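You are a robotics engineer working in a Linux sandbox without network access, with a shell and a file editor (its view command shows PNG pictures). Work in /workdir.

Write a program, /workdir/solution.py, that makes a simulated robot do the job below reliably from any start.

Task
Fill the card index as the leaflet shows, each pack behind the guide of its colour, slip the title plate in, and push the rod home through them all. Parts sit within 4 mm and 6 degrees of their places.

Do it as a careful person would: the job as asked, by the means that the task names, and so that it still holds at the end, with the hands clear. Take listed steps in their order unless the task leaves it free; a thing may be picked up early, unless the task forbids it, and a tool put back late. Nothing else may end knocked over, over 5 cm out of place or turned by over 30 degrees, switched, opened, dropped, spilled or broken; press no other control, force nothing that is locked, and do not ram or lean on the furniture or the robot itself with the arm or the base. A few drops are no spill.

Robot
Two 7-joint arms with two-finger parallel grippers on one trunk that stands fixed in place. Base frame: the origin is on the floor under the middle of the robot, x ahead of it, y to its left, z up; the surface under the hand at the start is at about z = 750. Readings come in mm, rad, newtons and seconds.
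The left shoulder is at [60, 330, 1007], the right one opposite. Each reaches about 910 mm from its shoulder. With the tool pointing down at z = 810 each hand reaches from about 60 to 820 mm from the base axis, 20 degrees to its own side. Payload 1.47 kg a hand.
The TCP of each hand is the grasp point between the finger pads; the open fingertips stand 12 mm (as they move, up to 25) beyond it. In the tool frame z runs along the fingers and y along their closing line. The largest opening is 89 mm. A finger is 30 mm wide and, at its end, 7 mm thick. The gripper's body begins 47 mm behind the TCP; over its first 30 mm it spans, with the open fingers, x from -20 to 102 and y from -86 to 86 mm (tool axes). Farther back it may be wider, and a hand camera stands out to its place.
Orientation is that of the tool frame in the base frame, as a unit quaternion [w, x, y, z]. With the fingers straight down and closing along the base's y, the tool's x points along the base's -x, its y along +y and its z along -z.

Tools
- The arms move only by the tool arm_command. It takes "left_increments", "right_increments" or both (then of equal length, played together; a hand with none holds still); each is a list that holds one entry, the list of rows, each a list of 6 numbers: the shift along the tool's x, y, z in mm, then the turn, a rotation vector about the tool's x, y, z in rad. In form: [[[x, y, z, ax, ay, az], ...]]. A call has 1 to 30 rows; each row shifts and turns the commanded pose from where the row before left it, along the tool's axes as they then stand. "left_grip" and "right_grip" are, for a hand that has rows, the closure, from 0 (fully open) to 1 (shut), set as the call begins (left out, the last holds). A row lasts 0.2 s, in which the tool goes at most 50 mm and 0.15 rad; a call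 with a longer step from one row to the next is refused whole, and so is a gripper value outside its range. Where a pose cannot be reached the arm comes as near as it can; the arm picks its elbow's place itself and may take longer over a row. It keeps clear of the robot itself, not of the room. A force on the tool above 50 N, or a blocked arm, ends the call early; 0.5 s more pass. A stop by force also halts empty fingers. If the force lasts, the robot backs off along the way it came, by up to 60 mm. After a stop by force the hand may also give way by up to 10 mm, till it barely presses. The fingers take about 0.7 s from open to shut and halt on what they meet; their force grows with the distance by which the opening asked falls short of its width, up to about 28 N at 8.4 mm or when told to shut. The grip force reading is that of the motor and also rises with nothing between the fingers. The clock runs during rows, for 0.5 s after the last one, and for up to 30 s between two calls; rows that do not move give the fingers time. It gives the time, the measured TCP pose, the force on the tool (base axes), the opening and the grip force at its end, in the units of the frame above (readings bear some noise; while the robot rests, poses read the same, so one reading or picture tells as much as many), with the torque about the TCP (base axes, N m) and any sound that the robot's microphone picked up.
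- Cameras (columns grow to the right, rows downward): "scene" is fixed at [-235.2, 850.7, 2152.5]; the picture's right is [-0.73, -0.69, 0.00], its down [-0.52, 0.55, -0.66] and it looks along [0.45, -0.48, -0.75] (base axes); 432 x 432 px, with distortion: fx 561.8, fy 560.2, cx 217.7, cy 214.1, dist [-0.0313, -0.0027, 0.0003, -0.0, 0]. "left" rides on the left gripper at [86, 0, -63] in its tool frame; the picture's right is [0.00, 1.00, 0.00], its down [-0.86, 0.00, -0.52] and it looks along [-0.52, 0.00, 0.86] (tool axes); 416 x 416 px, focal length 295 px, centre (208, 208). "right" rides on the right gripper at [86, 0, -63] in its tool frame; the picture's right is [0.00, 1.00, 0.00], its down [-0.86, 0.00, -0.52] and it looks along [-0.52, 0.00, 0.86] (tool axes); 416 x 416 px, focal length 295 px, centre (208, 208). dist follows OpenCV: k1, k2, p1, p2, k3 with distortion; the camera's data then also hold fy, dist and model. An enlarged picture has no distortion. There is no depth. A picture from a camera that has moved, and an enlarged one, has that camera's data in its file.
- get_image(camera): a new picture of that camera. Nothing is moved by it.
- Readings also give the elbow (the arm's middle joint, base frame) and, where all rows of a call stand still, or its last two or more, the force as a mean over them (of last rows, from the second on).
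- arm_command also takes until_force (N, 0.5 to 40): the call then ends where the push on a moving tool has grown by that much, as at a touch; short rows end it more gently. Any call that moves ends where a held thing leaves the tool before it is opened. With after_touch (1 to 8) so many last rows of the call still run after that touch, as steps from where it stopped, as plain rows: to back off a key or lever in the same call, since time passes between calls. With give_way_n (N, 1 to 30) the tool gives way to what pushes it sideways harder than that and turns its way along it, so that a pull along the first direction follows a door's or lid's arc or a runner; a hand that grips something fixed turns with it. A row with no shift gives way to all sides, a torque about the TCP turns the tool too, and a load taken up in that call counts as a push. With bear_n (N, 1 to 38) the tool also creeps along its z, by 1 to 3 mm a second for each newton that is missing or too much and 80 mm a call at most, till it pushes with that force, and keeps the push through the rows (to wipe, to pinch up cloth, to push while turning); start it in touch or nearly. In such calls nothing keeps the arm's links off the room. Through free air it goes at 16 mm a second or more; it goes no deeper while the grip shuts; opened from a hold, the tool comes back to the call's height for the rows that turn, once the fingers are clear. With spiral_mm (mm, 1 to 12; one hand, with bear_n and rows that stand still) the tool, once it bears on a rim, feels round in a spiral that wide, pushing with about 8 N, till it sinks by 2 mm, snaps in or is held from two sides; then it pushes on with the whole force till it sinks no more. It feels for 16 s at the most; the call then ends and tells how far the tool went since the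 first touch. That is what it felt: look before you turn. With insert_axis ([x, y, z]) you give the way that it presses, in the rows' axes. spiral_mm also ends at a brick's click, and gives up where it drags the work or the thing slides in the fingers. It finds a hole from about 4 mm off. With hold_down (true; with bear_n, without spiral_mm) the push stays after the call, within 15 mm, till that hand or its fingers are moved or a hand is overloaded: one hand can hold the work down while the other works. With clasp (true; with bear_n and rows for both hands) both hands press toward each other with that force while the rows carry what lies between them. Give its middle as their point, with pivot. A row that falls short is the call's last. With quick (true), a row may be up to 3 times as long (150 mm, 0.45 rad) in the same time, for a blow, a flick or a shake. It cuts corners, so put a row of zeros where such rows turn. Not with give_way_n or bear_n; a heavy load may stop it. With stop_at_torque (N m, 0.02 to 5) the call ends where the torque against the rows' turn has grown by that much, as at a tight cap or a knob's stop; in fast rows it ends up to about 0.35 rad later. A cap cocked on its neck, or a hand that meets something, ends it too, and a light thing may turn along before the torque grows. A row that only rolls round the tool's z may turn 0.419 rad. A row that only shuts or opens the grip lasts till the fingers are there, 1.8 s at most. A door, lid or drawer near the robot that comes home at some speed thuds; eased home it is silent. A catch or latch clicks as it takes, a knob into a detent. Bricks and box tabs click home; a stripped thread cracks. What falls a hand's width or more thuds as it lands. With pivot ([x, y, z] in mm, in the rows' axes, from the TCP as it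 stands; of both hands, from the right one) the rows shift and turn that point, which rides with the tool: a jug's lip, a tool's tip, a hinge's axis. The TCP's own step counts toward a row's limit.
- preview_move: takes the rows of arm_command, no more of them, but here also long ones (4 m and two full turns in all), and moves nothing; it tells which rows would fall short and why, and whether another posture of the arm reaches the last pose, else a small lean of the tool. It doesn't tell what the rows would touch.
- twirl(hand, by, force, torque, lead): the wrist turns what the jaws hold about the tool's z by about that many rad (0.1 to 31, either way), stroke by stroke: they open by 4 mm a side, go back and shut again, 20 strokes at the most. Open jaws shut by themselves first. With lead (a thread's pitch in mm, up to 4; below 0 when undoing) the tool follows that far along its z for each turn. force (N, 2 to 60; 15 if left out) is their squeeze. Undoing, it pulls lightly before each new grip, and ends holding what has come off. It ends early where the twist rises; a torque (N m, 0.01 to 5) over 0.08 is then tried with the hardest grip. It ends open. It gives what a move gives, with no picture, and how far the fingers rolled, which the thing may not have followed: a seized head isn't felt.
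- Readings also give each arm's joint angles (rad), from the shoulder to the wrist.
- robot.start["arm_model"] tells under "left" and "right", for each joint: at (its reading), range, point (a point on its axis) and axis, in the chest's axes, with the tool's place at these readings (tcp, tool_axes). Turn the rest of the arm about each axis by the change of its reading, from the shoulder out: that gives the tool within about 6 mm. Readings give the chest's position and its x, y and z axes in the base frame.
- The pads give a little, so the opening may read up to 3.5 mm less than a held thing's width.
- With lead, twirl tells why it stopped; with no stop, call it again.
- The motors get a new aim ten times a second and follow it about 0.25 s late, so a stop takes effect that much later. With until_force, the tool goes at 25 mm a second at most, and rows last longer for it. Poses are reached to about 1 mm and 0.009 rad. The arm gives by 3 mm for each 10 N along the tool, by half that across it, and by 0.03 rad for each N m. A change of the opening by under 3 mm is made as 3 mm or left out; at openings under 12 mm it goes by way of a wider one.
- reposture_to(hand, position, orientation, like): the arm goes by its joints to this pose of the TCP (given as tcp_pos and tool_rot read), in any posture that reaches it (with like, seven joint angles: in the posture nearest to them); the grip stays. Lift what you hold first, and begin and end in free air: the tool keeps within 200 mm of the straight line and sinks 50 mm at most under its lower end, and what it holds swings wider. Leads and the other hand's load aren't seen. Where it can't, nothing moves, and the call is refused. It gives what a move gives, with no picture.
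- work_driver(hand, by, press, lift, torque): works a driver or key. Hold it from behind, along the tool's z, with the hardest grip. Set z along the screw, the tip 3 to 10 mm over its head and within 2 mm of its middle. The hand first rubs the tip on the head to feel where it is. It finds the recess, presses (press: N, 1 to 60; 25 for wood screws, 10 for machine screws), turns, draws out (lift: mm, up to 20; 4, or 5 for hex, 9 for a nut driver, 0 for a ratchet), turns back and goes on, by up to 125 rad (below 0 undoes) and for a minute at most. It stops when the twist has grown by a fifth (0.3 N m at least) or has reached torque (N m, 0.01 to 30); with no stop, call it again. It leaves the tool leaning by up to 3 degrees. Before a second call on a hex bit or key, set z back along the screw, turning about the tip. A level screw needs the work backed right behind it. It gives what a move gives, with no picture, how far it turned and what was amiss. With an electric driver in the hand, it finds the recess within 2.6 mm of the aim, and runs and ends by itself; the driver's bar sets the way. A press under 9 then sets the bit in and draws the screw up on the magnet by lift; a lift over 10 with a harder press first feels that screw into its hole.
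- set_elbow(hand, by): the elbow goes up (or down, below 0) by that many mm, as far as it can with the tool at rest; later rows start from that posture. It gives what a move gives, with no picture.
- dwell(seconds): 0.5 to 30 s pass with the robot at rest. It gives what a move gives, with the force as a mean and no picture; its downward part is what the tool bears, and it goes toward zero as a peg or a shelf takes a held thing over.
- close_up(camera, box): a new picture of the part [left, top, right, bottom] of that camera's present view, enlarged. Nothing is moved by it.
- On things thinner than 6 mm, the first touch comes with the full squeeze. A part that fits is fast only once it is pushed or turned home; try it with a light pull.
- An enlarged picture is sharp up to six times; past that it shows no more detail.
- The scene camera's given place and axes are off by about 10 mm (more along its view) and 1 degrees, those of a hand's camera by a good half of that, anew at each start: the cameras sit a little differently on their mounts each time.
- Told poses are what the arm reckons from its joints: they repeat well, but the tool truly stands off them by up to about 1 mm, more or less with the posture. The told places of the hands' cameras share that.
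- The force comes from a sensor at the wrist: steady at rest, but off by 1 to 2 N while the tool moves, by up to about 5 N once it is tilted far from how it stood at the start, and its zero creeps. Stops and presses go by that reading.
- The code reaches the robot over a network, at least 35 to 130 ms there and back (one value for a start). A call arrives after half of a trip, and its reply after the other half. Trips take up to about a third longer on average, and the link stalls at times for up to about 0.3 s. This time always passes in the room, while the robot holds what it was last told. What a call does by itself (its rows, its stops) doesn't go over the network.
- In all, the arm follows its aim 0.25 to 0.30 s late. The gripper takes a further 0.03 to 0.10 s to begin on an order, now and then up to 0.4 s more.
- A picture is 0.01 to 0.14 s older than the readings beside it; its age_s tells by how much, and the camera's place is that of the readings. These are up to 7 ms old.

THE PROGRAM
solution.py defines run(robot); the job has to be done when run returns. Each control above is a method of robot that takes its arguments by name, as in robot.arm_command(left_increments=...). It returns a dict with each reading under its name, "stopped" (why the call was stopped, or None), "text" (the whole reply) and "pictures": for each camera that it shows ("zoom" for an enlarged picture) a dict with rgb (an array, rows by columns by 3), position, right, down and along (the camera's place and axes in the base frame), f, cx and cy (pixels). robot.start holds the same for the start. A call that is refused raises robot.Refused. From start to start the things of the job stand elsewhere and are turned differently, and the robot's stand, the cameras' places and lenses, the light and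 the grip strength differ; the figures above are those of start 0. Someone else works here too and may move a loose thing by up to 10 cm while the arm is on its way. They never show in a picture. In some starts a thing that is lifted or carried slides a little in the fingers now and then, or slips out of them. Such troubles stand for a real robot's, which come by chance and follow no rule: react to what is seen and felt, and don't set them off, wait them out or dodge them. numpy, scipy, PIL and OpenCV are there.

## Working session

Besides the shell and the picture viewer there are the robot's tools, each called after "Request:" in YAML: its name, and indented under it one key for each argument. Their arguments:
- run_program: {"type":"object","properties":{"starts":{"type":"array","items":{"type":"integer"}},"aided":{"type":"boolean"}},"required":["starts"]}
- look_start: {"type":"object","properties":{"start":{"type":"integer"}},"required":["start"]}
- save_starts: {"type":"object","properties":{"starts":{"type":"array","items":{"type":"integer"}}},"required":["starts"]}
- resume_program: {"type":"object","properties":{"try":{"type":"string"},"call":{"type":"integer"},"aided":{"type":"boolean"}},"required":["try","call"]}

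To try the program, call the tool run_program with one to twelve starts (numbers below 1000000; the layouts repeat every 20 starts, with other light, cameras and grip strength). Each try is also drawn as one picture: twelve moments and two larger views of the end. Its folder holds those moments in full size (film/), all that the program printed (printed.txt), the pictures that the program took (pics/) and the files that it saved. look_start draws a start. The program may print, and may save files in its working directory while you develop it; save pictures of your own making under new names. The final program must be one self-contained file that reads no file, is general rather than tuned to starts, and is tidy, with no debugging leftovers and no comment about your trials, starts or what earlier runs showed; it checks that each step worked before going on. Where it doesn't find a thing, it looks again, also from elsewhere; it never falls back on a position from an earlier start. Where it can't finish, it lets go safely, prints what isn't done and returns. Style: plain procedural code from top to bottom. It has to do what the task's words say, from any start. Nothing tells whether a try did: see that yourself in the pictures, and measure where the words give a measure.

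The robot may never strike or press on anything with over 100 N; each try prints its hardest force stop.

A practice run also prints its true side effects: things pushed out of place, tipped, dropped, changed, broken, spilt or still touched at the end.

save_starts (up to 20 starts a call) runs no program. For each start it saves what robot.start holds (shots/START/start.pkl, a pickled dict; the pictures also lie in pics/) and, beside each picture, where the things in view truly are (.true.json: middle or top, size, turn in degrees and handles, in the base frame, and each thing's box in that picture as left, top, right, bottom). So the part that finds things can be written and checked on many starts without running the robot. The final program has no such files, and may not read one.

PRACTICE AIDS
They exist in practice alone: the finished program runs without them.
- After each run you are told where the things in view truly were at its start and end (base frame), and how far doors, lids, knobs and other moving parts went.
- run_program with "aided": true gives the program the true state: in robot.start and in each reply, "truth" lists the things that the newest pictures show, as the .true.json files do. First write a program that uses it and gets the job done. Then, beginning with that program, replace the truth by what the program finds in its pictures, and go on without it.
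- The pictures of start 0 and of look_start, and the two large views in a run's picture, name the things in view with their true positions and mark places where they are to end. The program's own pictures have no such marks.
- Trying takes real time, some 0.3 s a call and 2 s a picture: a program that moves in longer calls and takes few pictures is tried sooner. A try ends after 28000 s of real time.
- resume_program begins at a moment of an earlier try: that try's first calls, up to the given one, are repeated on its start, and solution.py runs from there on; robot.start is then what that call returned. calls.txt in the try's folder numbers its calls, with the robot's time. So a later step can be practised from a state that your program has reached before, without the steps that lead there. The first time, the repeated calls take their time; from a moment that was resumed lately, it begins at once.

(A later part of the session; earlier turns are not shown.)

```bash
cd /workdir && cat src/a_geom.py src/b_shapes.py src/c_fit.py
```

```text
"""Fills the card index: back stop, six packs with their guides, title plate, rod.

Lengths are in mm and angles in degrees unless said otherwise. A pose is a 4 x 4 matrix in
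the base frame. Every thing has its own frame: x across it, y from its front to its back, z up.
"""
from itertools import product
from types import SimpleNamespace

import cv2
import numpy as np
from scipy.ndimage import gaussian_filter1d
from scipy.optimize import least_squares, linear_sum_assignment
from scipy.spatial.transform import Rotation

# ---------------------------------------------------------------- poses

X, Y, Z = np.eye(3)


def turn(axis, degrees):
    return Rotation.from_rotvec(np.radians(degrees) * axis).as_matrix()


def pose(place=(0, 0, 0), axes=np.eye(3)):
    T = np.eye(4)
    T[:3, :3], T[:3, 3] = axes, place
    return T


def inverse(T):
    return pose(-T[:3, :3].T @ T[:3, 3], T[:3, :3].T)


def apply(T, points):
    return np.asarray(points, float) @ T[:3, :3].T + T[:3, 3]


def shifted(T, by):
    return pose(T[:3, 3] + by, T[:3, :3])


def nudged(T, step):
    """T moved by three shifts and three turns in its own axes."""
    return T @ pose(step[:3], Rotation.from_rotvec(step[3:]).as_matrix())


def between(A, B):
    """The step that nudges A to B."""
    D = inverse(A) @ B
    return np.r_[D[:3, 3], Rotation.from_matrix(D[:3, :3]).as_rotvec()]


def apart(A, B):
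    """Distance (mm) and angle (degrees) between two poses."""
    step = between(A, B)
    return np.linalg.norm(step[:3]), np.degrees(np.linalg.norm(step[3:]))


def yaw_of(T):
    return np.degrees(np.arctan2(T[1, 0], T[0, 0]))


def wrap(degrees):
    return (degrees + 180) % 360 - 180


def spread(x, y, z, about_x, about_y, about_z):
    """An uncertainty in mm and degrees along a thing's own axes."""
    return np.r_[x, y, z, np.radians([about_x, about_y, about_z])]


# ---------------------------------------------------------------- shapes

def block(x0, x1, y0, y1, z0, z1):
    return np.sort([[x0, y0, z0], [x1, y1, z1]], axis=0).astype(float)


def both_sides(x0, x1, y0, y1, z0, z1):
    return [block(x0, x1, y0, y1, z0, z1), block(-x0, -x1, y0, y1, z0, z1)]


def inside(blocks, points):
    points = points[:, None]
    return ((points > blocks[:, 0]) & (points < blocks[:, 1])).all(2).any(1)


def stroke(start, end, radius=0.0, step=3.0):
    """Rows of point, direction and radius along an edge; a radius makes it a round bar's outline."""
    start, end = np.array(start, float), np.array(end, float)
    length = np.linalg.norm(end - start)
    count = max(1, round(length / step))
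    points = start + np.outer((np.arange(count) + 0.5) / count, end - start)
    return np.c_[points, np.tile(np.r_[(end - start) / length, radius], (count, 1))]


def creases(blocks, axes=(0, 1, 2), step=3.0):
    """The edges of a solid that is made of blocks."""
    blocks, edges = np.array(blocks), []
    for corners in blocks:
        for a in axes:
            e, f, g = np.roll(np.eye(3), -a, axis=0)
            for i, j in np.ndindex(2, 2):
                foot = corners[i] * f + corners[j] * g
                edge = stroke(foot + corners[0] * e, foot + corners[1] * e, step=step)
                filled = sum(inside(blocks, edge[:, :3] + u * f + v * g) * 1
                             for u in (-0.1, 0.1) for v in (-0.1, 0.1))
                edges.append(edge[filled % 2 == 1])
    return np.vstack(edges)


def bar(y0, y1, radius, step=3.0):
    return np.vstack([stroke((0, y0, 0), (0, y1, 0), r, step) for r in (radius, -radius)])


def ring(y, radius, z=0.0):
    rim = [turn(Y, angle) @ (radius, y, 0) + z * Z for angle in range(0, 361, 18)]
    return np.vstack([stroke(start, end) for start, end in zip(rim, rim[1:])])


def shape_of(blocks, *edges):
    return SimpleNamespace(blocks=np.array(blocks), edges=np.vstack(edges or [creases(blocks)]))


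def bounds(shape):
    return np.array([shape.blocks[:, 0].min(0), shape.blocks[:, 1].max(0)])


def core(shape, count, skin=0.15):
    """Points scattered through the inside of a shape."""
    random, sizes = np.random.default_rng(0), shape.blocks[:, 1] - shape.blocks[:, 0]
    chosen = random.choice(len(sizes), count, p=sizes.prod(1) / sizes.prod(1).sum())
    return shape.blocks[chosen, 0] + random.uniform(skin, 1 - skin, (count, 3)) * sizes[chosen]


def slab(width, thickness, height):
    return block(-width / 2, width / 2, -thickness / 2, thickness / 2, 0, height)


def case_shape():
    walls = [block(-61.4, 61.4, 0, 12, 0, 87.8), block(-61.4, 61.4, 201.4, 213.4, 0, 59.8),
             block(-53.6, 53.6, 12, 201.4, 0, 8.3), *both_sides(53.6, 61.4, 12, 201.4, 0, 51.6)]
    ribs = [rib for y in np.r_[12.2 + 28 * np.arange(7), 21.4 + 28 * np.arange(6)]
            for rib in both_sides(48, 53.6, y, y + 6, 8.3, 46.5)]
    holder = [block(-34, 34, -5.8, 0, 45, 49), *both_sides(31, 34, -5.8, 0, 49, 76),
              *both_sides(26, 31, -5.8, -3.4, 49, 74)]
    rib_edges = creases(ribs, axes=[2], step=6)
    return shape_of(walls + ribs + holder, creases(walls), creases(holder),
                    rib_edges[abs(rib_edges[:, 0]) < 50])


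def guide_shape(tab):
    body = slab(105, 2.4, 77.5)
    return shape_of([body, block(tab - 14, tab + 14, -1.2, 1.2, 77.5, 94)])


def stand_shape(half_length, slots, slot_width):
    sides = [slot[1, 3] + side * slot_width / 2 for slot in slots for side in (-1, 1)]
    ends = np.reshape([-half_length, *sides, half_length], (-1, 2))
    return shape_of([block(-58, 58, -half_length, half_length, 0, 8), *[block(-58, 58, *y, 8, 26) for y in ends]])


def rod_shape():
    return shape_of([block(-1.7, 1.7, -95, 117.5, -1.7, 1.7), block(-6.3, 6.3, -117.2, -100, -6.3, 6.3)],
                    bar(-94, 113, 2.4), bar(-115.5, -102, 9, step=1.5), bar(-99, -95, 6, step=1.5),
                    ring(-115.5, 9), ring(-102, 9), ring(-117.5, 7))


def joined(*members):
    """One shape from several, each given with its pose in the whole."""
    blocks = [np.sort(apply(T, shape.blocks), axis=1) for shape, T in members]
    edges = [np.c_[apply(T, shape.edges[:, :3]), shape.edges[:, 3:6] @ T[:3, :3].T, shape.edges[:, 6]]
             for shape, T in members]
    return shape_of(np.vstack(blocks), *edges)


def fingertip(opening):
    """How far the fingers end beyond the TCP."""
    return 24.5 - 12.5 * (opening / 89) ** 3


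def hand_shape(opening, margin=0.0, whole=True):
    """Pads, fingers and their links; if whole, also the body, the camera and the wrist."""
    inner, tip = max(opening, 0) / 2, fingertip(opening) + margin
    fingers = [block(-half - margin, half + margin, side * inner, side * (inner + thick + margin), tip - a, tip - b)
               for half, thick, a, b in ((15, 7, 0, 7), (15, 14, 7, 45), (12, 30, 45, 58), (10, 50, 58, 90))
               for side in (1, -1)]
    body = [block(-35, 35, -54, 54, -170, -43), block(-56, 110, -18, 18, -125, -60),
            block(-55, 55, -55, 55, -280, -170)]
    return SimpleNamespace(blocks=np.array(fingers + body if whole else fingers))


def gap(shape, T, solids):
    """The least gap between a shape and the solids, each a pair of shape and pose; below 0 if they overlap."""
    gaps = []
    for other, S in solids:
        A, B = T[:3, :3].T, S[:3, :3].T
        axes = np.vstack([A, B, np.cross(A[:, None], B).reshape(9, 3) + 1e-9])
        axes /= np.linalg.norm(axes, axis=1, keepdims=True)
        offsets = (apply(T, shape.blocks.mean(1))[:, None] - apply(S, other.blocks.mean(1))) @ axes.T
        own, others = np.ptp(shape.blocks, axis=1) @ abs(A @ axes.T), np.ptp(other.blocks, axis=1) @ abs(B @ axes.T)
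        gaps.append((abs(offsets) - (own[:, None] + others) / 2).max(2).min())
    return min(gaps)


RACK_SLOTS = [pose((0, 36 * k - 90, 8)) for k in range(6)]
SORTER_SLOTS = [pose((0, 32 * k - 96, 8)) for k in range(7)]
CASE = case_shape()
RACK = stand_shape(110, RACK_SLOTS, 13.5)
SORTER = stand_shape(116, SORTER_SLOTS, 3.4)
PACK = shape_of([slab(105, 12, 74)])
STOP = shape_of([slab(105, 14, 70)])
PLATE = shape_of([slab(60, 2.4, 40)])
ROD = rod_shape()
CRADLE = shape_of([block(-15, 15, -90, 90, 0, 6),
                   *both_sides(3, 15, -86, -74, 6, 23), *both_sides(3, 15, 74, 86, 6, 23)])


# ---------------------------------------------------------------- fitting shapes to pictures

def shades(logs):
    """Brightness, red over blue, and green over both."""
    r, g, b = np.moveaxis(logs, 2, 0)
    return np.dstack([(r + g + b) / 3, r - b, g - (r + b) / 2])


def view_of(picture, eye):
    """A picture taken from the camera pose `eye`: `tones` serve for edges, `colours` are against the table's."""
    rgb = np.asarray(picture['rgb'], np.float32)
    smooth = cv2.GaussianBlur(rgb, (0, 0), 0.5)
    colours = shades(np.log(smooth + 4))
    colours -= np.median(colours[colours[..., 0] >= np.percentile(colours[..., 0], 60)], axis=0)
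    return SimpleNamespace(rgb=rgb, tones=shades(np.log(smooth + 20)) * np.float32([1, 0.7, 0.8]), colours=colours,
                           eye=eye, f=picture['f'], hands=[], centre=np.array([picture['cx'], picture['cy']]) - 0.5)


def project(view, points):
    """Pixels of these points, and which of them lie in the picture."""
    local = apply(inverse(view.eye), points)
    pixels = view.f * local[..., :2] / np.maximum(local[..., 2:], 1) + view.centre
    rows, columns = view.rgb.shape[:2]
    return pixels, (local[..., 2] > 20) & ((pixels > 3) & (pixels < (columns - 4, rows - 4))).all(-1)


def sample(image, pixels):
    return cv2.remap(image, pixels.astype(np.float32), None, cv2.INTER_LINEAR,
                     borderMode=cv2.BORDER_REPLICATE)


def unhidden(view, points, solids):
    """Which points the camera sees past the solids, each a pair of shape and pose."""
    seen = project(view, points)[1]
    for shape, T in list(solids) + view.hands:
        starts = apply(inverse(T), points[seen])[:, None]
        rays = apply(inverse(T), view.eye[:3, 3]) - starts + 1e-9
        a, b = (shape.blocks[:, 0] + 0.1 - starts) / rays, (shape.blocks[:, 1] - 0.1 - starts) / rays
        enter, leave = np.minimum(a, b).max(2), np.maximum(a, b).min(2)
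        seen[seen] = ~((enter < leave) & (leave > 0) & (enter < 1)).any(1)
    return seen


def trace(view, shape, T, others):
    """The visible edge points: pixels, normals, and how a nudge of the shape moves them across."""
    points, along, radius = shape.edges[:, :3], shape.edges[:, 3:6], shape.edges[:, 6:]
    rays = points - apply(inverse(T), view.eye[:3, 3])
    across = np.cross(along, rays / np.linalg.norm(rays, axis=1, keepdims=True))
    slant = np.linalg.norm(across, axis=1, keepdims=True) + 1e-9
    points = points + radius * across / slant
    keep = unhidden(view, apply(T, points), [(shape, T), *others]) & (slant[:, 0] > 0.2)
    points, across = points[keep], (across / slant)[keep]
    to_eye = inverse(view.eye) @ T
    planes = across @ to_eye[:3, :3].T
    flat = np.linalg.norm(planes[:, :2], axis=1, keepdims=True)
    scale = view.f / apply(to_eye, points)[:, 2:] / flat
    return (project(view, apply(T, points))[0], planes[:, :2] / flat,
            scale * np.c_[across, np.cross(points, across)])


def edge_peaks(view, pixels, normals, offsets):
    """Strength (0 to 1) and exact offset of the picture's edges along each normal."""
    line = pixels[:, None] + offsets[:, None] * normals[:, None]
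    sideways = normals[:, None, ::-1] * (1, -1)
    profile = sum(sample(view.tones, line + k * sideways) for k in (-1.4, 0, 1.4)) / 3
    slope = np.linalg.norm(gaussian_filter1d(profile, 1.1, axis=1, order=1), axis=2) * 2
    before, after = np.roll(slope, 1, 1), np.roll(slope, -1, 1)
    peak = (slope > before) & (slope >= after)
    peak[:, [0, -1]] = False
    exact = offsets + 0.25 * (before - after) / np.minimum(before + after - 2 * slope, -1e-9) * peak
    return peak * slope ** 2 / (slope ** 2 + 0.025 ** 2), exact


def measure_edges(views, shape, T, others, reach):
    offsets = np.arange(-reach, reach + 0.1, 0.5)
    found = []
    for view in views:
        pixels, normals, gains = trace(view, shape, T, others)
        if len(pixels):
            found.append((gains, *edge_peaks(view, pixels, normals, offsets)))
    return [np.vstack(column) for column in zip(*found)]


def search(views, shape, T, others, slack):
    """The nudge, within the slack, that lays the most model edges on picture edges."""
    reach = 60
    found = measure_edges(views, shape, T, others, reach)
    if not found:
        return np.zeros(6)
    random = np.random.default_rng(0)
    chosen = random.permutation(len(found[0]))[:400]
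    gains, peaks = found[0][chosen], found[1][chosen]
    first = np.arange(len(gains)) * peaks.shape[1] + 2 * reach
    stiffness = gains.T @ gains / len(gains)
    steps = np.vstack([np.zeros(6), random.normal(size=(2500, 6)) * slack * 1.2])
    widest = np.clip(np.sqrt(np.diag(stiffness) @ slack ** 2) / 3, 1.0, 4.0)
    for width in np.geomspace(widest, 0.7, 7):
        near = np.minimum(gaussian_filter1d(peaks, 2 * width, axis=1) * 5 * width, 1)
        near -= 0.6 * gaussian_filter1d(near, 6 * width, axis=1)
        cells = first + np.clip(np.rint(2 * steps @ gains.T), -2 * reach, 2 * reach).astype(int)
        score = near.ravel()[cells].mean(1) - 0.004 * ((steps / slack) ** 2).sum(1)
        best = steps[np.argsort(-score)[:50]]
        scatter = np.linalg.inv(stiffness / (0.6 * width) ** 2 + np.diag(4 / slack ** 2))
        tries = random.multivariate_normal(np.zeros(6), scatter, (20, 50)) * random.random((20, 50, 1)) * 1.5
        steps = np.vstack([best, (best + tries).reshape(-1, 6)])
    return steps[0]


def fit(views, shape, guess, slack, others=()):
    """The shape's pose in these views, near the guess, and the share of its edges that is seen there."""
    T = nudged(guess, search(views, shape, guess, others, slack))
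    share = 0.0
    for width in (1.5, 1.0, 0.7, 0.6):
        found = measure_edges(views, shape, T, others, 5)
        if not found or len(found[0]) < 12:
            return guess, 0.0
        gains, peaks, offsets = found
        step, moved = np.zeros(6), between(guess, T)
        for _ in range(4):
            match = peaks * np.exp(-0.5 * ((offsets - (gains @ step)[:, None]) / width) ** 2)
            best = np.arange(len(gains)), match.argmax(1)
            weighted = gains.T * match[best]
            step = np.linalg.solve(weighted @ gains + np.diag(2 / slack ** 2),
                                   weighted @ offsets[best] - 2 * moved / slack ** 2)
        T, share = nudged(T, step), match[best].mean()
    return T, share


# ---------------------------------------------------------------- finding shapes anywhere on the table

PAINTS = {'wood': (-0.7, 0.55, 0), 'brass': (-0.7, 1.0, 0.28), 'black': (-1.6, -0.05, 0), 'red': (-0.9, 1.05, -0.27),
          'orange': (-0.9, 0.95, 0.05), 'green': (-0.9, 0, 0.3), 'pink': (-0.9, 0.33, -0.24),
          'blue': (-0.9, -0.47, 0), 'yellow': (-0.9, 0.85, 0.27), 'grey': (-0.9, 0.03, 0),
          'table': (-0.4, 0, 0)}
TABLE = 750.0
CELL = 3.0
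GRID = np.dstack(np.meshgrid(np.arange(150, 1000, CELL), np.arange(-650, 700, CELL), indexing='ij'))


def likeness(colours, paint):
    return np.exp(-0.5 * (((colours - PAINTS[paint]) / (0.8, 0.27, 0.1)) ** 2).sum(-1))


def painted(views, shape, T, paint, others=()):
    """How well (0 to 1) the pictures show this paint where the shape would be."""
    points, samples = apply(T, core(shape, 400)), [[0.0]]
    for view in views:
        pixels = project(view, points[unhidden(view, points, others)])[0]
        if len(pixels):
            samples.append(likeness(sample(view.colours, pixels[None])[0], paint))
    return np.concatenate(samples).mean()


def ground_plan(views, height, paint=None):
    """A level plane at this height: its likeness to the paint, or else its edges, each as its doubled angle."""
    points = np.dstack([GRID, np.full(GRID.shape[:2], height)])
    total, count = 0, 0
    for view in views:
        pixels = project(view, points)[0]
        seen = unhidden(view, points.reshape(-1, 3), ()).reshape(GRID.shape[:2])
        if paint:
            plan = likeness(sample(view.colours, pixels), paint)
        else:
            flat = sample(cv2.GaussianBlur(view.tones, (0, 0), 0.6), pixels)
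            edges = ((cv2.Sobel(flat, -1, 0, 1) + 1j * cv2.Sobel(flat, -1, 1, 0)) ** 2).sum(2)
            plan = edges / (abs(edges) + 0.3 ** 2)
        total, count = total + seen * plan, count + seen
    return (total / np.maximum(count, min(len(views), 1.5))).astype(np.complex64)


def sweep(views, shape, paint, others):
    """The likeliest poses of a shape on a free part of the table, by its level edges and its paint, if any."""
    sky = SimpleNamespace(eye=pose((0, 0, 5000), turn(X, 180)), f=1.0, centre=50, rgb=np.zeros((100, 100)), hands=[])
    edges = shape.edges[(shape.edges[:, 5] == 0) & (shape.edges[:, 2] > 3)]
    edges = edges[unhidden(sky, edges[:, :3] + 0.3 * Z, [(shape, pose())])]
    edges = edges[np.random.default_rng(0).permutation(len(edges))[:120]]
    inner = core(shape, len(edges) // 4 if paint else 0)
    margin = int(np.linalg.norm(bounds(shape), axis=1).max() / CELL) + 5
    levels = {z: np.pad(ground_plan(views, TABLE + z), margin) for z in set(edges[:, 2].round())}
    plans = [levels[z] for z in edges[:, 2].round()]
    if paint:
        plans += [np.pad(ground_plan(views, TABLE + inner[:, 2].mean(), paint), margin)] * len(inner)
    rows, columns = GRID.shape[:2]
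    yaws = np.arange(-180.0, 180, 3)
    scores = np.zeros((len(yaws), rows, columns), np.float32)
    for score, yaw in zip(scores, yaws):
        cells = np.rint(np.vstack([edges[:, :3], inner]) @ turn(Z, yaw).T / CELL).astype(int) + margin
        normals = np.exp(-2j * (np.arctan2(edges[:, 4], edges[:, 3]) + np.radians(yaw + 90)))
        for plan, (i, j, _), weight in zip(plans, cells, np.complex64([*normals, *[1.5] * len(inner)])):
            score += (plan[i:i + rows, j:j + columns] * weight).real
    ground = np.c_[GRID.reshape(-1, 2), np.full(rows * columns, TABLE + 4)]
    for other, T in others:
        scores[:, inside(bounds(other)[None], apply(inverse(T), ground)).reshape(rows, columns)] = 0
    poses = []
    for _ in range(6):
        k, i, j = np.unravel_index(scores.argmax(), scores.shape)
        poses.append(pose((*GRID[i, j], TABLE), turn(Z, yaws[k])))
        scores[abs(wrap(yaws - yaws[k])) < 15, max(i - 5, 0):i + 6, max(j - 5, 0):j + 6] = 0
    return poses
```

```bash
cd /workdir && cat src/d_arms.py src/e_things.py
```

```text
# ---------------------------------------------------------------- the arms

STILL = [0.0] * 6
MOUNT = pose((86.1, 0, -63), turn(Y, -31.13) @ turn(Z, 90))
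LEFT = SimpleNamespace(name='left', side=1)
RIGHT = SimpleNamespace(name='right', side=-1)


class Trouble(Exception):
    """A step that did not work."""


def connect(robot):
    chest = pose(robot.start['chest position'], np.array(robot.start['chest axes']).T)
    for arm, other in ((LEFT, RIGHT), (RIGHT, LEFT)):
        model = robot.start['arm_model'][arm.name]
        axes = np.array(model['axis']) @ chest[:3, :3].T
        arm.robot, arm.other, arm.mount = robot, other, MOUNT
        arm.zero, arm.range = np.array(model['at']), np.array(model['range'])
        arm.points = apply(chest, model['point'])
        arm.axes = axes / np.linalg.norm(axes, axis=1, keepdims=True)
        arm.tool_at_zero = chest @ pose(model['tcp'], np.array(model['tool_axes']).T)
    read(robot.start)
    LEFT.aim, RIGHT.aim = LEFT.tool, RIGHT.tool


def read(reply):
    """Notes a reply's readings and tells why its call was stopped, if it was."""
    for arm in (LEFT, RIGHT):
        if arm.name + '_tcp_pos' in reply:
            axes = Rotation.from_quat(reply[arm.name + '_tool_rot'], scalar_first=True).as_matrix()
            arm.tool = pose(reply[arm.name + '_tcp_pos'], axes)
            arm.force = np.array(reply[arm.name + '_ft_force'], float)
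            arm.opening = reply[arm.name + '_grip_width']
            arm.joints = np.array(reply[arm.name + '_joint angles'])
    return reply['stopped']


def pointing(heading, lean=0.0):
    """Tool axes with the camera facing this way; a lean tips the fingers toward where it faces."""
    return turn(Z, heading) @ turn(Y, 180 - lean)


def linkage(arm, joints):
    """The tool's pose at these joint angles, and a point and the axis of each joint."""
    T, points, axes = np.eye(4), [], []
    turns = Rotation.from_rotvec(arm.axes * (joints - arm.zero)[:, None]).as_matrix()
    for point, axis, R in zip(arm.points, arm.axes, turns):
        points.append(apply(T, point))
        axes.append(T[:3, :3] @ axis)
        T = T @ pose(point - R @ point, R)
    return T @ arm.tool_at_zero, np.array(points), np.array(axes)


def solve_joints(arm, goal, twist):
    """Joint angles that reach the goal with this twist of the upper arm, and the elbow's place."""
    joints, free = np.array([0.5, 0, twist, 1.5, 0, 1.3, 0]), [0, 1, 3, 4, 5, 6]
    for _ in range(50):
        T, points, axes = linkage(arm, joints)
        miss = np.r_[(goal - T)[:3, 3] / 300, Rotation.from_matrix(goal[:3, :3] @ T[:3, :3].T).as_rotvec()]
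        if abs(miss).max() < 1e-3:
            return joints, points[3]
        gains = np.c_[np.cross(axes, T[:3, 3] - points) / 300, axes][free].T
        step = gains.T @ np.linalg.solve(gains @ gains.T + 1e-3 * np.eye(6), miss)
        joints[free] += step * min(1, 0.4 / abs(step).max())
        joints[6] = np.radians(wrap(np.degrees(joints[6])))
        joints[:6] = np.clip(joints[:6], arm.range[:6, 0] + 0.05, arm.range[:6, 1] - 0.05)
    return None, None


def posture(arm, goal):
    """Joint angles for the goal that keep the elbow tucked in and the wrist off its stop, or None."""
    for twist in (0, 0.3, 0.6):
        joints, elbow = solve_joints(arm, goal, twist)
        if joints is None:
            return None
        if arm.side * (elbow[1] - arm.points[0, 1]) < 70 and abs(joints[6]) < arm.range[6, 1] - 0.15:
            return joints
    return None


def in_reach(arm, *goals):
    return all(posture(arm, goal) is not None for goal in goals)


def can_follow(arm, goals):
    """Whether the arm can go through these poses without a change of posture."""
    before = None
    for goal in goals:
        joints = posture(arm, goal)
        if joints is None or (before is not None and abs(joints - before).max() > 1.5):
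            return False
        before = joints
    return True


def drawn_in(arm, goal, outward=X):
    """The goal, or if it is at the end of the arm's reach, a place a little short of it."""
    for back in range(0, 100, 20):
        if in_reach(arm, shifted(goal, (15 - back) * outward)):
            break
    return shifted(goal, -back * outward)


def rows_between(start, goal, pace):
    """Rows for a straight move, at `pace` mm a row with turns to match."""
    rotation = between(start, goal)[3:]
    shift = (goal - start)[:3, 3]
    count = int(max(np.linalg.norm(shift) / pace, np.linalg.norm(rotation) / min(0.14, pace / 200))) + 1
    axes = start[:3, :3] @ Rotation.from_rotvec(np.outer(np.arange(count), rotation / count)).as_matrix()
    return [np.r_[R.T @ shift / count, rotation / count].tolist() for R in axes]


def play(arm, rows, **options):
    for first in range(0, len(rows), 30):
        stopped = read(arm.robot.arm_command(**{arm.name + '_increments': [rows[first:first + 30]]}, **options))
        if stopped:
            arm.aim = arm.tool
            return stopped
    return None


def glide(arm, *goals, pace=40, **options):
    """Moves straight through the goals; tells why it stopped short, if it did.

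    Rows add to the commanded pose, `arm.aim`, which the measured one only roughly follows."""
    rows = [row for start, goal in zip((arm.aim, *goals), goals) for row in rows_between(start, goal, pace)]
    stopped = play(arm, rows + [STILL], **options)
    precise = not stopped and apart(arm.aim, goals[-1])[0] < 60 and apart(arm.tool, goals[-1])[0] < 1.5
    arm.aim = nudged(goals[-1], 0.3 * between(goals[-1], arm.tool)) if precise else arm.tool
    return stopped or ('out of reach' if apart(arm.tool, goals[-1])[0] > 6 else None)


def move(arm, *goals, pace=40):
    """A move through free air."""
    stopped = glide(arm, *goals, pace=pace)
    if stopped:
        raise Trouble(f'the {arm.name} hand did not get there ({stopped})')


def settle(arm, goal, tip=(0, 0, 0)):
    """Comes down to the goal, and again if the tool's point `tip` is off: the joints ignore tiny steps."""
    move(arm, goal, pace=15)
    for _ in range(3):
        if np.linalg.norm((apply(arm.tool, tip) - apply(goal, tip))[:2]) < 0.55:
            return
        move(arm, shifted(goal, 6 * Z), goal, pace=4)


def reposture(arm, goal, joints):
    """Goes by the joints to the goal, in a posture like the one given; tells whether there was a way."""
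    quaternion = Rotation.from_matrix(goal[:3, :3]).as_quat(scalar_first=True)
    try:
        stopped = read(arm.robot.reposture_to(hand=arm.name, position=goal[:3, 3].tolist(),
                                              orientation=quaternion.tolist(), like=joints.tolist()))
    except arm.robot.Refused:
        return False
    arm.aim = arm.tool
    if stopped:
        raise Trouble(f'the {arm.name} arm was stopped ({stopped})')
    return True


def swing(arm, goal):
    """A wide move to a place high over the table: in stages if the hand holds something or there is no direct way."""
    rise(arm)
    joints = posture(arm, goal)
    if joints is None:
        raise Trouble(f'out of the {arm.name} arm\'s reach')
    if riders(arm) or not reposture(arm, goal, joints):
        lowest = min(arm.tool[2, 3], goal[2, 3])
        for stage in np.linspace(arm.joints, joints, int(abs(joints - arm.joints).max()) + 2)[1:-1]:
            T = linkage(arm, stage)[0]
            reposture(arm, shifted(T, max(lowest - T[2, 3], 0) * Z), stage)
        if not reposture(arm, goal, joints):
            raise Trouble(f'the {arm.name} arm finds no way')


def rise(arm):
    if arm.tool[2, 3] < 990:
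        high = shifted(arm.aim, (1000 - arm.aim[2, 3]) * Z)
        if glide(arm, high, pace=25) and arm.tool[2, 3] < 990:
            move(arm, drawn_in(arm, high), pace=25)


def set_jaws(arm, opening):
    play(arm, [STILL] * 2, **{arm.name + '_grip': float(np.clip(1 - (opening + 1) / 90, 0, 1)) if opening else 1.0})


def look(arm, at=None):
    """A picture from this hand: the whole view, or enlarged to just hold the points `at`."""
    read(arm.robot.dwell(seconds=0.5))
    eye = arm.tool @ arm.mount
    lens = arm.robot.start['pictures'][arm.name]
    size = len(lens['rgb'])
    side = size
    if at is not None:
        local = apply(inverse(eye), at)
        pixels = np.clip(lens['f'] * local[:, :2] / np.maximum(local[:, 2:], 1) + (lens['cx'], lens['cy']), 0, size)
        side = np.clip(np.ptp(pixels, axis=0).max() + 30, size / 4, size)
    if side > 0.9 * size:
        picture = arm.robot.get_image(camera=arm.name)['pictures'][arm.name]
    else:
        corner = np.clip((pixels.min(0) + pixels.max(0) - side) / 2, 0, size - side)
        box = np.r_[corner, corner + side].round().tolist()
        picture = arm.robot.close_up(camera=arm.name, box=box)['pictures']['zoom']
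    view = view_of(picture, eye)
    view.arm, view.tool = arm, arm.tool
    view.hands = [(hand_shape(hand.opening, 2.5, whole=hand is not arm), hand.tool) for hand in (LEFT, RIGHT)]
    return view


# ---------------------------------------------------------------- the things of the job

FINGERTIP = 24.0
CARRY = 120.0
ROD_WIDTH = 4.9
COLOURS = ('orange', 'green', 'pink', 'blue', 'yellow', 'grey')  # as in the leaflet, from the back to the front
TABS = (37.5, 22.5, 7.5, -7.5, -22.5, -37.5)
PACK_GRIPS = (0, 3.5, -11.5, -26.5, 26.5, 11.5)  # clear of the tab behind


def thing(name, shape, paint, base=None, local=None, **more):
    """`local` is its pose on its `base`: a stand, the case, an arm, or None for the room."""
    return SimpleNamespace(name=name, shape=shape, paint=paint, base=base, local=local, fallen=False, tries=0,
                           haunts=[], bad_grips=[], **more)


def card(name, shape, paint, base, local, seat, grip_x, lowest, bias=0.0, leans=(0,)):
    """A part that is held by its faces at the top.

    `lowest` is how far down the fingertips may go in the case, `bias` how far behind its seat it is aimed."""
    _, thickness, height = np.ptp(bounds(shape), axis=0)
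    grips = [pose((grip_x, 0, height - 11), pointing(180, lean)) @ pose(-FINGERTIP * Z) for lean in leans]
    return thing(name, shape, paint, base, local, seat=pose(seat), grips=grips, thickness=thickness, lowest=lowest,
                 bias=bias, rim=76.0 if shape is PLATE else 51.6)


table = SimpleNamespace(edge=None)
case = thing('case', CASE, 'wood')
rack = thing('rack', RACK, None)
sorter = thing('sorter', SORTER, None)
cradle = thing('cradle', CRADLE, 'wood')
rod = thing('rod', ROD, 'brass', cradle, pose((0, -7, 20)))
stop = card('back stop', STOP, 'black', None, None, (0, 193.6, 8), 0, 60.5, bias=-0.4, leans=(-18, -30, -42))
plate = card('title plate', PLATE, 'red', sorter, SORTER_SLOTS[6], (0, -1.7, 49), 0, 89.5, bias=0.4)
packs = [card(f'{colour} pack', PACK, colour, rack, RACK_SLOTS[k], (0, 173.8 - 28 * k, 8), grip_x, 88 if k else 80)
         for k, (colour, grip_x) in enumerate(zip(COLOURS, PACK_GRIPS))]
guides = [card(f'{colour} guide', guide_shape(tab), colour, sorter, SORTER_SLOTS[k], (0, 159.8 - 28 * k, 8),
               tab, 89.5, bias=-1.2)
          for k, (colour, tab) in enumerate(zip(COLOURS, TABS))]
CARDS = [stop, *[part for pair in zip(packs, guides) for part in pair], plate]
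THINGS = [case, rack, sorter, cradle, rod, *CARDS]


def where(item):
    """A thing's pose in the room, or None if it has not been found."""
    if item.base is None:
        return item.local
    base = item.base.tool if in_hand(item) else where(item.base)
    return None if base is None else base @ item.local


def put(item, T, base=None):
    item.base, item.local = base, pose()
    item.local = T if base is None else inverse(where(item)) @ T


def lose(item):
    """Notes that a thing is no longer where it was thought to be."""
    item.last = where(item)
    item.base, item.local, item.fallen = None, None, True


def in_hand(item):
    return item.base is LEFT or item.base is RIGHT


def riders(item):
    return [part for part in THINGS if part.base is item]


def loaded(item):
    return joined((item.shape, pose()), *[(part.shape, part.local) for part in riders(item)])


def found_things():
    return [item for item in THINGS if where(item) is not None]


def scenery(*but):
    """Everything else that has been found, as solids that may hide an edge."""
    return [(item.shape, where(item)) for item in found_things() if not any(item is other for other in but)]


def corners(item):
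    low, high = bounds(item.shape)
    return apply(where(item), [np.where(pick, high, low) for pick in np.ndindex(2, 2, 2)])


def upright(T, about=(0, 0, 0)):
    """The pose stood upright about one of its points."""
    axes = turn(Z, yaw_of(T))
    return pose(apply(T, about) - axes @ about, axes)


def holds(arm, width):
    return abs(arm.opening - width) < 1.5 + 0.03 * width


def check_hold(item):
    """Notes that a thing is lost if the jaws that held it shut on nothing."""
    if in_hand(item):
        set_jaws(item.base, 0)
        if item.base.opening < 1:
            lose(item)


def grasp(arm, item, goal, grip, distance, width):
    """Comes at a thing along the fingers from this distance, shuts the jaws on it and checks their opening.

    At a thing that lies flat the fingers bear on the table and shut gently, or they would ride up over its edges."""
    opening, before = arm.opening, goal @ pose(-distance * Z)
    on_table = goal[2, 2] < -0.98 and goal[2, 3] - fingertip(width) < TABLE + 1.5
    settle(arm, before, FINGERTIP * Z)
    if glide(arm, goal, pace=3, until_force=4) and not (on_table and apart(arm.tool, goal)[0] < 3):
        move(arm, before, pace=8)
        raise Trouble(f'the fingers met something at the {item.name}')
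    if on_table:
        play(arm, [[0, 0, 2, 0, 0, 0]] * 3)
        arm.aim = arm.aim @ pose(6 * Z)
    set_jaws(arm, width - 6 if on_table else 0)
    if not holds(arm, width):
        set_jaws(arm, opening)
        move(arm, before, pace=8)
        raise Trouble(f'the fingers missed the {item.name}')
    item.base, item.local, item.arm = arm, inverse(grip), arm
    item.haunts.append(goal @ item.local)


def way_down(item):
    """The shift that sets a held thing down on a free part of the table, or else straight down."""
    arm, others = item.base, scenery(item)
    foot = np.r_[corners(item).mean(0)[:2], corners(item)[:, 2].min()]
    ways = [(table.edge + x, y, TABLE) - foot for x, y in product(range(90, 300, 40), range(-400, 401, 50))]
    ways.sort(key=lambda way: np.linalg.norm(way) / 20 - min(gap(item.shape, shifted(where(item), way), others), 70))
    return next((way for way in ways if in_reach(arm, shifted(arm.aim, way + CARRY * Z))), (TABLE - foot[2]) * Z)


def let_go(arm):
    """Sets down what the hand holds, and opens it."""
    for item in riders(arm):
        if arm.opening > 1:
            way, start = way_down(item), arm.aim
            glide(arm, shifted(start, max(way[2] + CARRY, 0) * Z), shifted(start, way + CARRY * Z), pace=20)
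            glide(arm, shifted(start, way), pace=5, until_force=8)
        set_jaws(arm, min(arm.opening + 15, 89))
        put(item, where(item))
    rise(arm)
```

```bash
cd /workdir && cat src/f1_survey.py src/f2_fallen.py
```

```text
# ---------------------------------------------------------------- looking over the table

def rest(arm):
    """Takes a hand high over its own side of the table, well away from the case."""
    across = 0 if where(case) is None else arm.side * apply(where(case), (0, 107, 0))[1]
    place = (450, arm.side * np.clip(across + 330, 290, 460), 1100)
    if riders(arm):
        rise(arm)
        move(arm, pose(place, arm.aim[:3, :3]))
    else:
        swing(arm, pose(place, pointing(180, -10)))


def aimed(arm, target, axes, distance):
    """The tool pose from which this hand's camera looks at the target."""
    return pose(target - apply(pose(axes=axes) @ arm.mount, distance * Z), axes)


def overview(ahead=490):
    """Pictures of the whole table from the hands that are free."""
    views = []
    for arm in sorted((RIGHT, LEFT), key=lambda arm: arm.tool[0, 3], reverse=True):
        rest(arm)
    for arm in (RIGHT, LEFT):
        if not riders(arm):
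            for y in (370, 110):
                glide(arm, pose((ahead, y * arm.side, 1180), pointing(180, -35)))
                views.append(look(arm))
            rest(arm)
    return views


def best_match(item, views, slack):
    """The likeliest pose on the table for a thing with all that it carries, and its merit (0 if unlikely)."""
    shape = loaded(item)
    middle = pose(bounds(item.shape).mean(0))
    half_turn = middle @ pose(axes=turn(Z, 180)) @ inverse(middle)
    mark = plate if plate.base is item else rod if rod.base is item else item
    guesses = sweep(views, shape, item.paint, scenery(item, *riders(item)))
    options = []
    for guess in guesses + [T @ half_turn for T in guesses[:3]]:
        if (item is rack or item is stop) and abs(yaw_of(guess)) > 90:
            guess = guess @ half_turn
        T, share = fit(views, shape, guess, slack)
        tint = painted(views, mark.shape, T if mark is item else T @ mark.local, mark.paint) if mark.paint else 1
        options.append((T, share * np.sqrt(tint) * (share > 0.42 and tint > 0.12)))
    return max(options, key=lambda option: option[1])


def locate(item, views=None):
    """Finds a thing in these views, or else in new ones from here and there."""
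    for ahead in (490, 400, 560):
        views = views or overview(ahead)
        if LEFT.mount is MOUNT:
            options = [best_match(item, [view for view in views if view.arm is arm], spread(5, 5, 5, 0.6, 0.6, 2))
                       for arm in (LEFT, RIGHT)]
        else:
            options = [best_match(item, views, spread(4, 4, 1, 0.2, 0.2, 2))]
        T, merit = max(options, key=lambda option: option[1])
        if merit > 0:
            put(item, pose((*T[:2, 3], TABLE), turn(Z, yaw_of(T))))
            return views
        views = None
    raise Trouble(f'the {item.name} is nowhere to be seen')


def circle(arm, target, distance, at=None):
    """Views of a place from all round, keeping off the robot's trunk and the sides of the room."""
    views, target = [], np.r_[np.clip(target[:2], (400, -330), (750, 330)), TABLE + 40]
    rest(arm.other)
    for heading in 180 - 30 * arm.side + np.array([-105, -35, 35, 105]):
        goals = [aimed(arm, target, turn(Y, -tilt) @ pointing(heading), distance) for tilt in (20, 32, 44)]
        goals = [goal for goal in goals if in_reach(arm, goal)]
        if goals:
            swing(arm, goals[0])
            views.append(look(arm, at))
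    return views


def calibrate(arm):
    """Finds how the camera really sits on the hand, from views of the case."""
    middle = pose((0, 107, 40))
    tools, sightings = [], []
    for view in circle(arm, (case.local @ middle)[:3, 3], 310):
        T, share = fit([view], CASE, case.local, spread(7, 7, 7, 1, 1, 2))
        if share > 0.55:
            tools.append(view.tool)
            sightings.append(inverse(view.eye) @ T @ middle)
    if len(tools) < 3:
        raise Trouble(f'the {arm.name} camera could not be checked against the case')

    def misfit(x):
        T = nudged(case.local, (x[6], x[7], 0, 0, 0, x[8])) @ middle
        return np.ravel([between(T, tool @ nudged(MOUNT, x[:6]) @ seen) / spread(0.3, 0.3, 0.4, 0.2, 0.2, 0.1)
                         for tool, seen in zip(tools, sightings)])

    x = least_squares(misfit, np.zeros(9), loss='soft_l1', x_scale='jac').x
    arm.mount = nudged(MOUNT, x[:6])
    case.local = nudged(case.local, (x[6], x[7], 0, 0, 0, x[8]))


def sort_out(parts, views):
    """Tells by their colours which part stands in which slot of a stand."""
    slots = [(part.local, where(part), scenery(part)) for part in parts]
    match = np.array([[painted(views, part.shape, T, part.paint, others) for _, T, others in slots] for part in parts])
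    rows, columns = linear_sum_assignment(np.log(match + 0.01), maximize=True)
    if match[rows, columns].min() < 0.08:
        raise Trouble('the colours cannot be told apart')
    for part, column in zip(parts, columns):
        part.local = slots[column][0]


def table_edge(views):
    """How far ahead the table begins: the plainest line that runs across before the stands."""
    lines = gaussian_filter1d(ground_plan(views, TABLE).real[:, abs(GRID[0, :, 1]) < 400].mean(1), 1.5)
    ahead = GRID[:, 0, 0]
    return ahead[np.argmax(lines * (ahead < min(rack.local[0, 3], sorter.local[0, 3]) - 70))]


def survey():
    """Finds everything on the table and checks both cameras."""
    views = locate(case)
    for arm in (RIGHT, LEFT):
        if arm.mount is MOUNT:
            calibrate(arm)
    for view in views:
        view.eye = view.tool @ view.arm.mount
    for item in (rack, sorter, cradle, stop):
        views = locate(item, views)
    sort_out(packs, views)
    sort_out(guides, views)
    table.edge = table_edge(views)


def track(view):
    """Measures the case anew; if it is gone, finds it and has the step begun again."""
    T, share = fit([view], CASE, upright(case.local), spread(3, 3, 1, 0.15, 0.15, 1.2), scenery(case))
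    if share < 0.48:
        locate(case)
        raise Trouble('the case was not where it had stood')
    case.local = T


def look_on(arm, points):
    """A picture from the hand that only watches, brought in line with the working hand's by the case."""
    view = look(arm, points)
    T, share = fit([view], CASE, case.local, spread(2.5, 2.5, 1.5, 0.3, 0.3, 0.5), scenery(case))
    if share < 0.45:
        locate(case)
        raise Trouble('the case was not where it had stood')
    view.eye = case.local @ inverse(T) @ view.eye
    return view


# ---------------------------------------------------------------- finding a part that has fallen

def known_scene(view, others):
    """Pixel by pixel: the depth of the known things, the likeness to their paint, and whether they have an edge."""
    rows, columns = np.indices(view.rgb.shape[:2], np.float32)
    rays = np.array([(columns - view.centre[0]) / view.f, (rows - view.centre[1]) / view.f, np.ones_like(rows)])
    depth = (TABLE - view.eye[2, 3]) / np.minimum(np.tensordot(view.eye[2, :3], rays, 1), -0.01)
    expected, faces = likeness(view.colours, 'table'), np.zeros_like(rows)
    solids = [(item.shape, where(item), item.paint or 'wood') for item in others]
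    for shape, T, paint in solids + [(*hand, 'black') for hand in view.hands]:
        eye, before = inverse(T) @ view.eye, depth.copy()
        steps = 1 / np.tensordot(eye[:3, :3] + 1e-9, rays, 1).astype(np.float32)
        for ends in (shape.blocks - eye[:3, 3]).astype(np.float32):
            a, b = ends[:, :, None, None] * steps
            enter, leave = np.minimum(a, b), np.maximum(a, b).min(0)
            front = enter.max(0)
            hit = (front < leave) & (front > 0) & (front < depth)
            depth[hit], faces[hit] = front[hit], faces.max() + 1 + enter[:, hit].argmax(0)
        expected[depth < before] = likeness(view.colours[depth < before], paint)
    return depth, expected, cv2.morphologyEx(faces, cv2.MORPH_GRADIENT, np.ones((5, 5))) > 0


def clues(view, item):
    """What in a view speaks for this thing: its paint and edges where the known things do not explain them."""
    depth, expected, known_edges = known_scene(view, [other for other in found_things() if other is not item])
    paint = likeness(view.colours, item.paint)
    edges = ((cv2.Sobel(view.tones, -1, 1, 0) + 1j * cv2.Sobel(view.tones, -1, 0, 1)) ** 2).sum(2)
    edges = edges / (abs(edges) + 0.35 ** 2) * np.where(known_edges, 0.2, 1)
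    layers = np.dstack([(paint - expected - 0.03) / (paint + expected + 0.1), edges.real, edges.imag])
    return view, np.pad(depth[1:-1, 1:-1], 1), layers.astype(np.float32)


def read_clues(view, depth, layers, x, y, z):
    """The clues at points in the camera's frame; 0 where they are hidden."""
    column, row = (np.clip(view.f * u / np.maximum(z, 50) + centre + 0.5, 0, len(depth) - 1).astype(int)
                   for u, centre in zip((x, y), view.centre))
    return layers.reshape(-1, 3)[row * len(depth) + column] * (z < depth[row, column] + 3)[..., None]


def hot_spots(evidence, near):
    """The points over the table where the views agree most on unexplained paint."""
    points = np.mgrid[-250:250:4.0, -250:250:4.0, 2:100:4.0].reshape(3, -1).T + (*near[:2], TABLE)
    points = points[points[:, 0] > table.edge]
    votes = sum(read_clues(view, depth, cv2.GaussianBlur(layers, (0, 0), 1), *apply(inverse(view.eye), points).T)[:, 0]
                for view, depth, layers in evidence)
    return points[np.argsort(-votes)[:400]]


def appraise(evidence, shape, axes, middles, blur):
    """How well each of many poses, given by its axes and its middle, explains the clues."""
    size = np.ptp(bounds(shape), axis=0)
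    edges = shape.edges[shape.edges[:, 4] == 0] if size[1] < size[0] else shape.edges
    edges = edges[np.linspace(0, len(edges) - 1, 48).astype(int)]
    points = np.float32(np.vstack([edges[:, :3], core(shape, 80, 0)]) - bounds(shape).mean(0))
    scores = 0
    for view, depth, layers in evidence:
        if shape is ROD:
            layers = np.dstack([cv2.dilate(layers[..., 0], np.ones((2 * int(blur) + 1,) * 2)), layers[..., 1:]])
        R, t = np.float32(view.eye[:3, :3].T @ axes), np.float32((middles - view.eye[:3, 3]) @ view.eye[:3, :3])
        x, y, z = np.moveaxis(R @ points.T + t[..., None], 1, 0)
        z = np.maximum(z, 50)
        seen = read_clues(view, depth, cv2.GaussianBlur(layers, (0, 0), blur), x, y, z)
        dx, dy, dz = np.moveaxis(R @ np.float32(edges[:, 3:6].T), 1, 0)
        along = dx - dz * x[:, :48] / z[:, :48] + 1j * (dy - dz * y[:, :48] / z[:, :48])
        lines = -(along ** 2 / (abs(along) + 0.01) * (seen[:, :48, 1] - 1j * seen[:, :48, 2])).real.mean(1)
        facing = abs(np.einsum('nij,ni->nj', R, t / np.linalg.norm(t, axis=1, keepdims=True))) @ (size.min() / size)
        scores = scores + facing * seen[:, 48:, 0].mean(1) + 0.5 * np.sqrt(blur) * lines
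    return scores / len(evidence)


def candidates(evidence, item, near, count=8000):
    """Likely poses of a thing that fell near this place: one search each for lying, standing and leaning."""
    random, middle = np.random.default_rng(item.tries), bounds(item.shape).mean(0)
    seeds, size, poses = hot_spots(evidence, near), np.ptp(bounds(item.shape), axis=0), []
    for tilt, tilts in ((90 * (item is not rod), 2), (0, 10), (45, 90)):
        angles = np.c_[random.uniform(0, 360, count), random.normal(tilt, tilts, count),
                       180 * random.integers(0, 2, count) * (tilt > 0) + random.normal(0, tilts, count)]
        axes = Rotation.from_euler('ZXY', angles, degrees=True).as_matrix()
        middles = random.choice(seeds, count) + np.einsum('nij,nj->ni', axes, middle - core(item.shape, count))
        for blur in np.geomspace(6, 1.2, 14):
            middles[:, 2] = np.clip(middles[:, 2], TABLE - 4 + abs(axes[:, 2]) @ size / 2, TABLE + 130)
            best = np.argsort(-appraise(evidence, item.shape, axes, middles, blur))[:60]
            steps = random.normal(size=(900, 6)) * random.random((900, 1)) * blur
            steps[:60] = 0
            best = np.tile(best, 15)
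            axes = Rotation.from_rotvec(6 * steps[:, 3:] / max(size.max(), 100)).as_matrix() @ axes[best]
            middles = middles[best] + 2.5 * steps[:, :3]
        poses.append(pose(middles[0], axes[0]) @ pose(-middle))
    return poses


def markings(item):
    """The shape with its hole, or the plate with its title, which tell how it is turned."""
    holes = [ring(y, 4.75, 12) for y in item.shape.blocks[0, :, 1]]
    title = [stroke((-22, -1.2, z), (22, -1.2, z)) for z in (18, 22)]
    return shape_of(item.shape.blocks, item.shape.edges, *(title if item is plate else [] if item is rod else holes))


def right_way_round(views, item, T):
    """Of the four ways a thing can fill an outline, the one that the views show, or else the one that it had.

    A hole counts only if its rim is very plain, since print can pass for a faint one."""
    middle, plain, options = pose(item.shape.blocks[0].mean(0) * Z), 0.55 if item is plate else 0.85, []
    for flip in (np.eye(3), turn(X, 180), turn(Y, 180), turn(Z, 180)):
        flipped = T @ middle @ pose(axes=flip) @ inverse(middle)
        found = measure_edges(views, markings(item), flipped, scenery(item), 2)
        shown = (found[1].max(1) - plain).sum() if found else 0
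        options.append((shown + np.diag(flipped[:3, :3].T @ item.last[:3, :3]) @ (2, 2, 15), flipped))
    return max(options, key=lambda option: option[0])[1]


def spot(views, item, near, guesses):
    """The pose of a fallen thing in these views, or None."""
    evidence, middle, options = [clues(view, item) for view in views], bounds(item.shape).mean(0), []
    for guess in guesses + candidates(evidence, item, near):
        T = right_way_round(views, item, fit(views, item.shape, guess, spread(3, 3, 3, 3, 3, 3), scenery(item))[0])
        T, share = fit(views, item.shape, T, spread(2, 2, 2, 2, 2, 2), scenery(item))
        merit = appraise(evidence, item.shape, T[None, :3, :3], apply(T, [middle]), 1.2)[0]
        tint = painted(views, item.shape, T, item.paint, scenery(item))
        if share > 0.5 and merit > 0.13 and tint > 0.1 and apply(T, middle)[0] > table.edge:
            options.append((merit, T))
    return max(options, key=lambda option: option[0])[1] if options else None


def seen_in_seat(views, part):
    """Whether the part is in its seat after all, where too little of it shows for a free search."""
    others = scenery(part)
    T, share = fit(views, part.shape, case.local @ part.seat, spread(1, 0.5, 1, 0.5, 0.5, 0.5), others)
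    return share > 0.48 and painted(views, part.shape, T, part.paint, others) > 0.1


def seek(item):
    """Looks for a fallen thing from all round where it was last, then farther off, and then once more closely."""
    for arm in (LEFT, RIGHT):
        rise(arm)
        set_jaws(arm, 89)
    guesses = [item.last, *item.haunts[-1:]] + ([] if item is rod else [case.local @ item.seat])
    for aside in (0 * X, 130 * Y, -130 * Y, -110 * X, 110 * X):
        near = apply(item.last, bounds(item.shape).mean(0)) + aside
        arm = LEFT if near[1] > 0 else RIGHT
        views = circle(arm, near, 360)
        if item is not rod and seen_in_seat(views, item):
            put(item, case.local @ item.seat)
            rest(arm)
            return
        T = spot(views, item, near, guesses) if views else None
        if T is not None:
            break
    else:
        raise Trouble(f'the {item.name} is nowhere to be seen')
    put(item, T)
    views += circle(arm, corners(item).mean(0), 300, corners(item))
    rest(arm)
    for stand in (case, rack, sorter):
        T, share = fit(views, stand.shape, upright(stand.local), spread(2, 2, 0.3, 0.1, 0.1, 1), scenery(stand))
        if share > 0.5:
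            stand.local = T
    T = right_way_round(views, item, item.local)
    put(item, fit(views, item.shape, T, spread(2, 2, 2, 2, 2, 2), scenery(item))[0])
```

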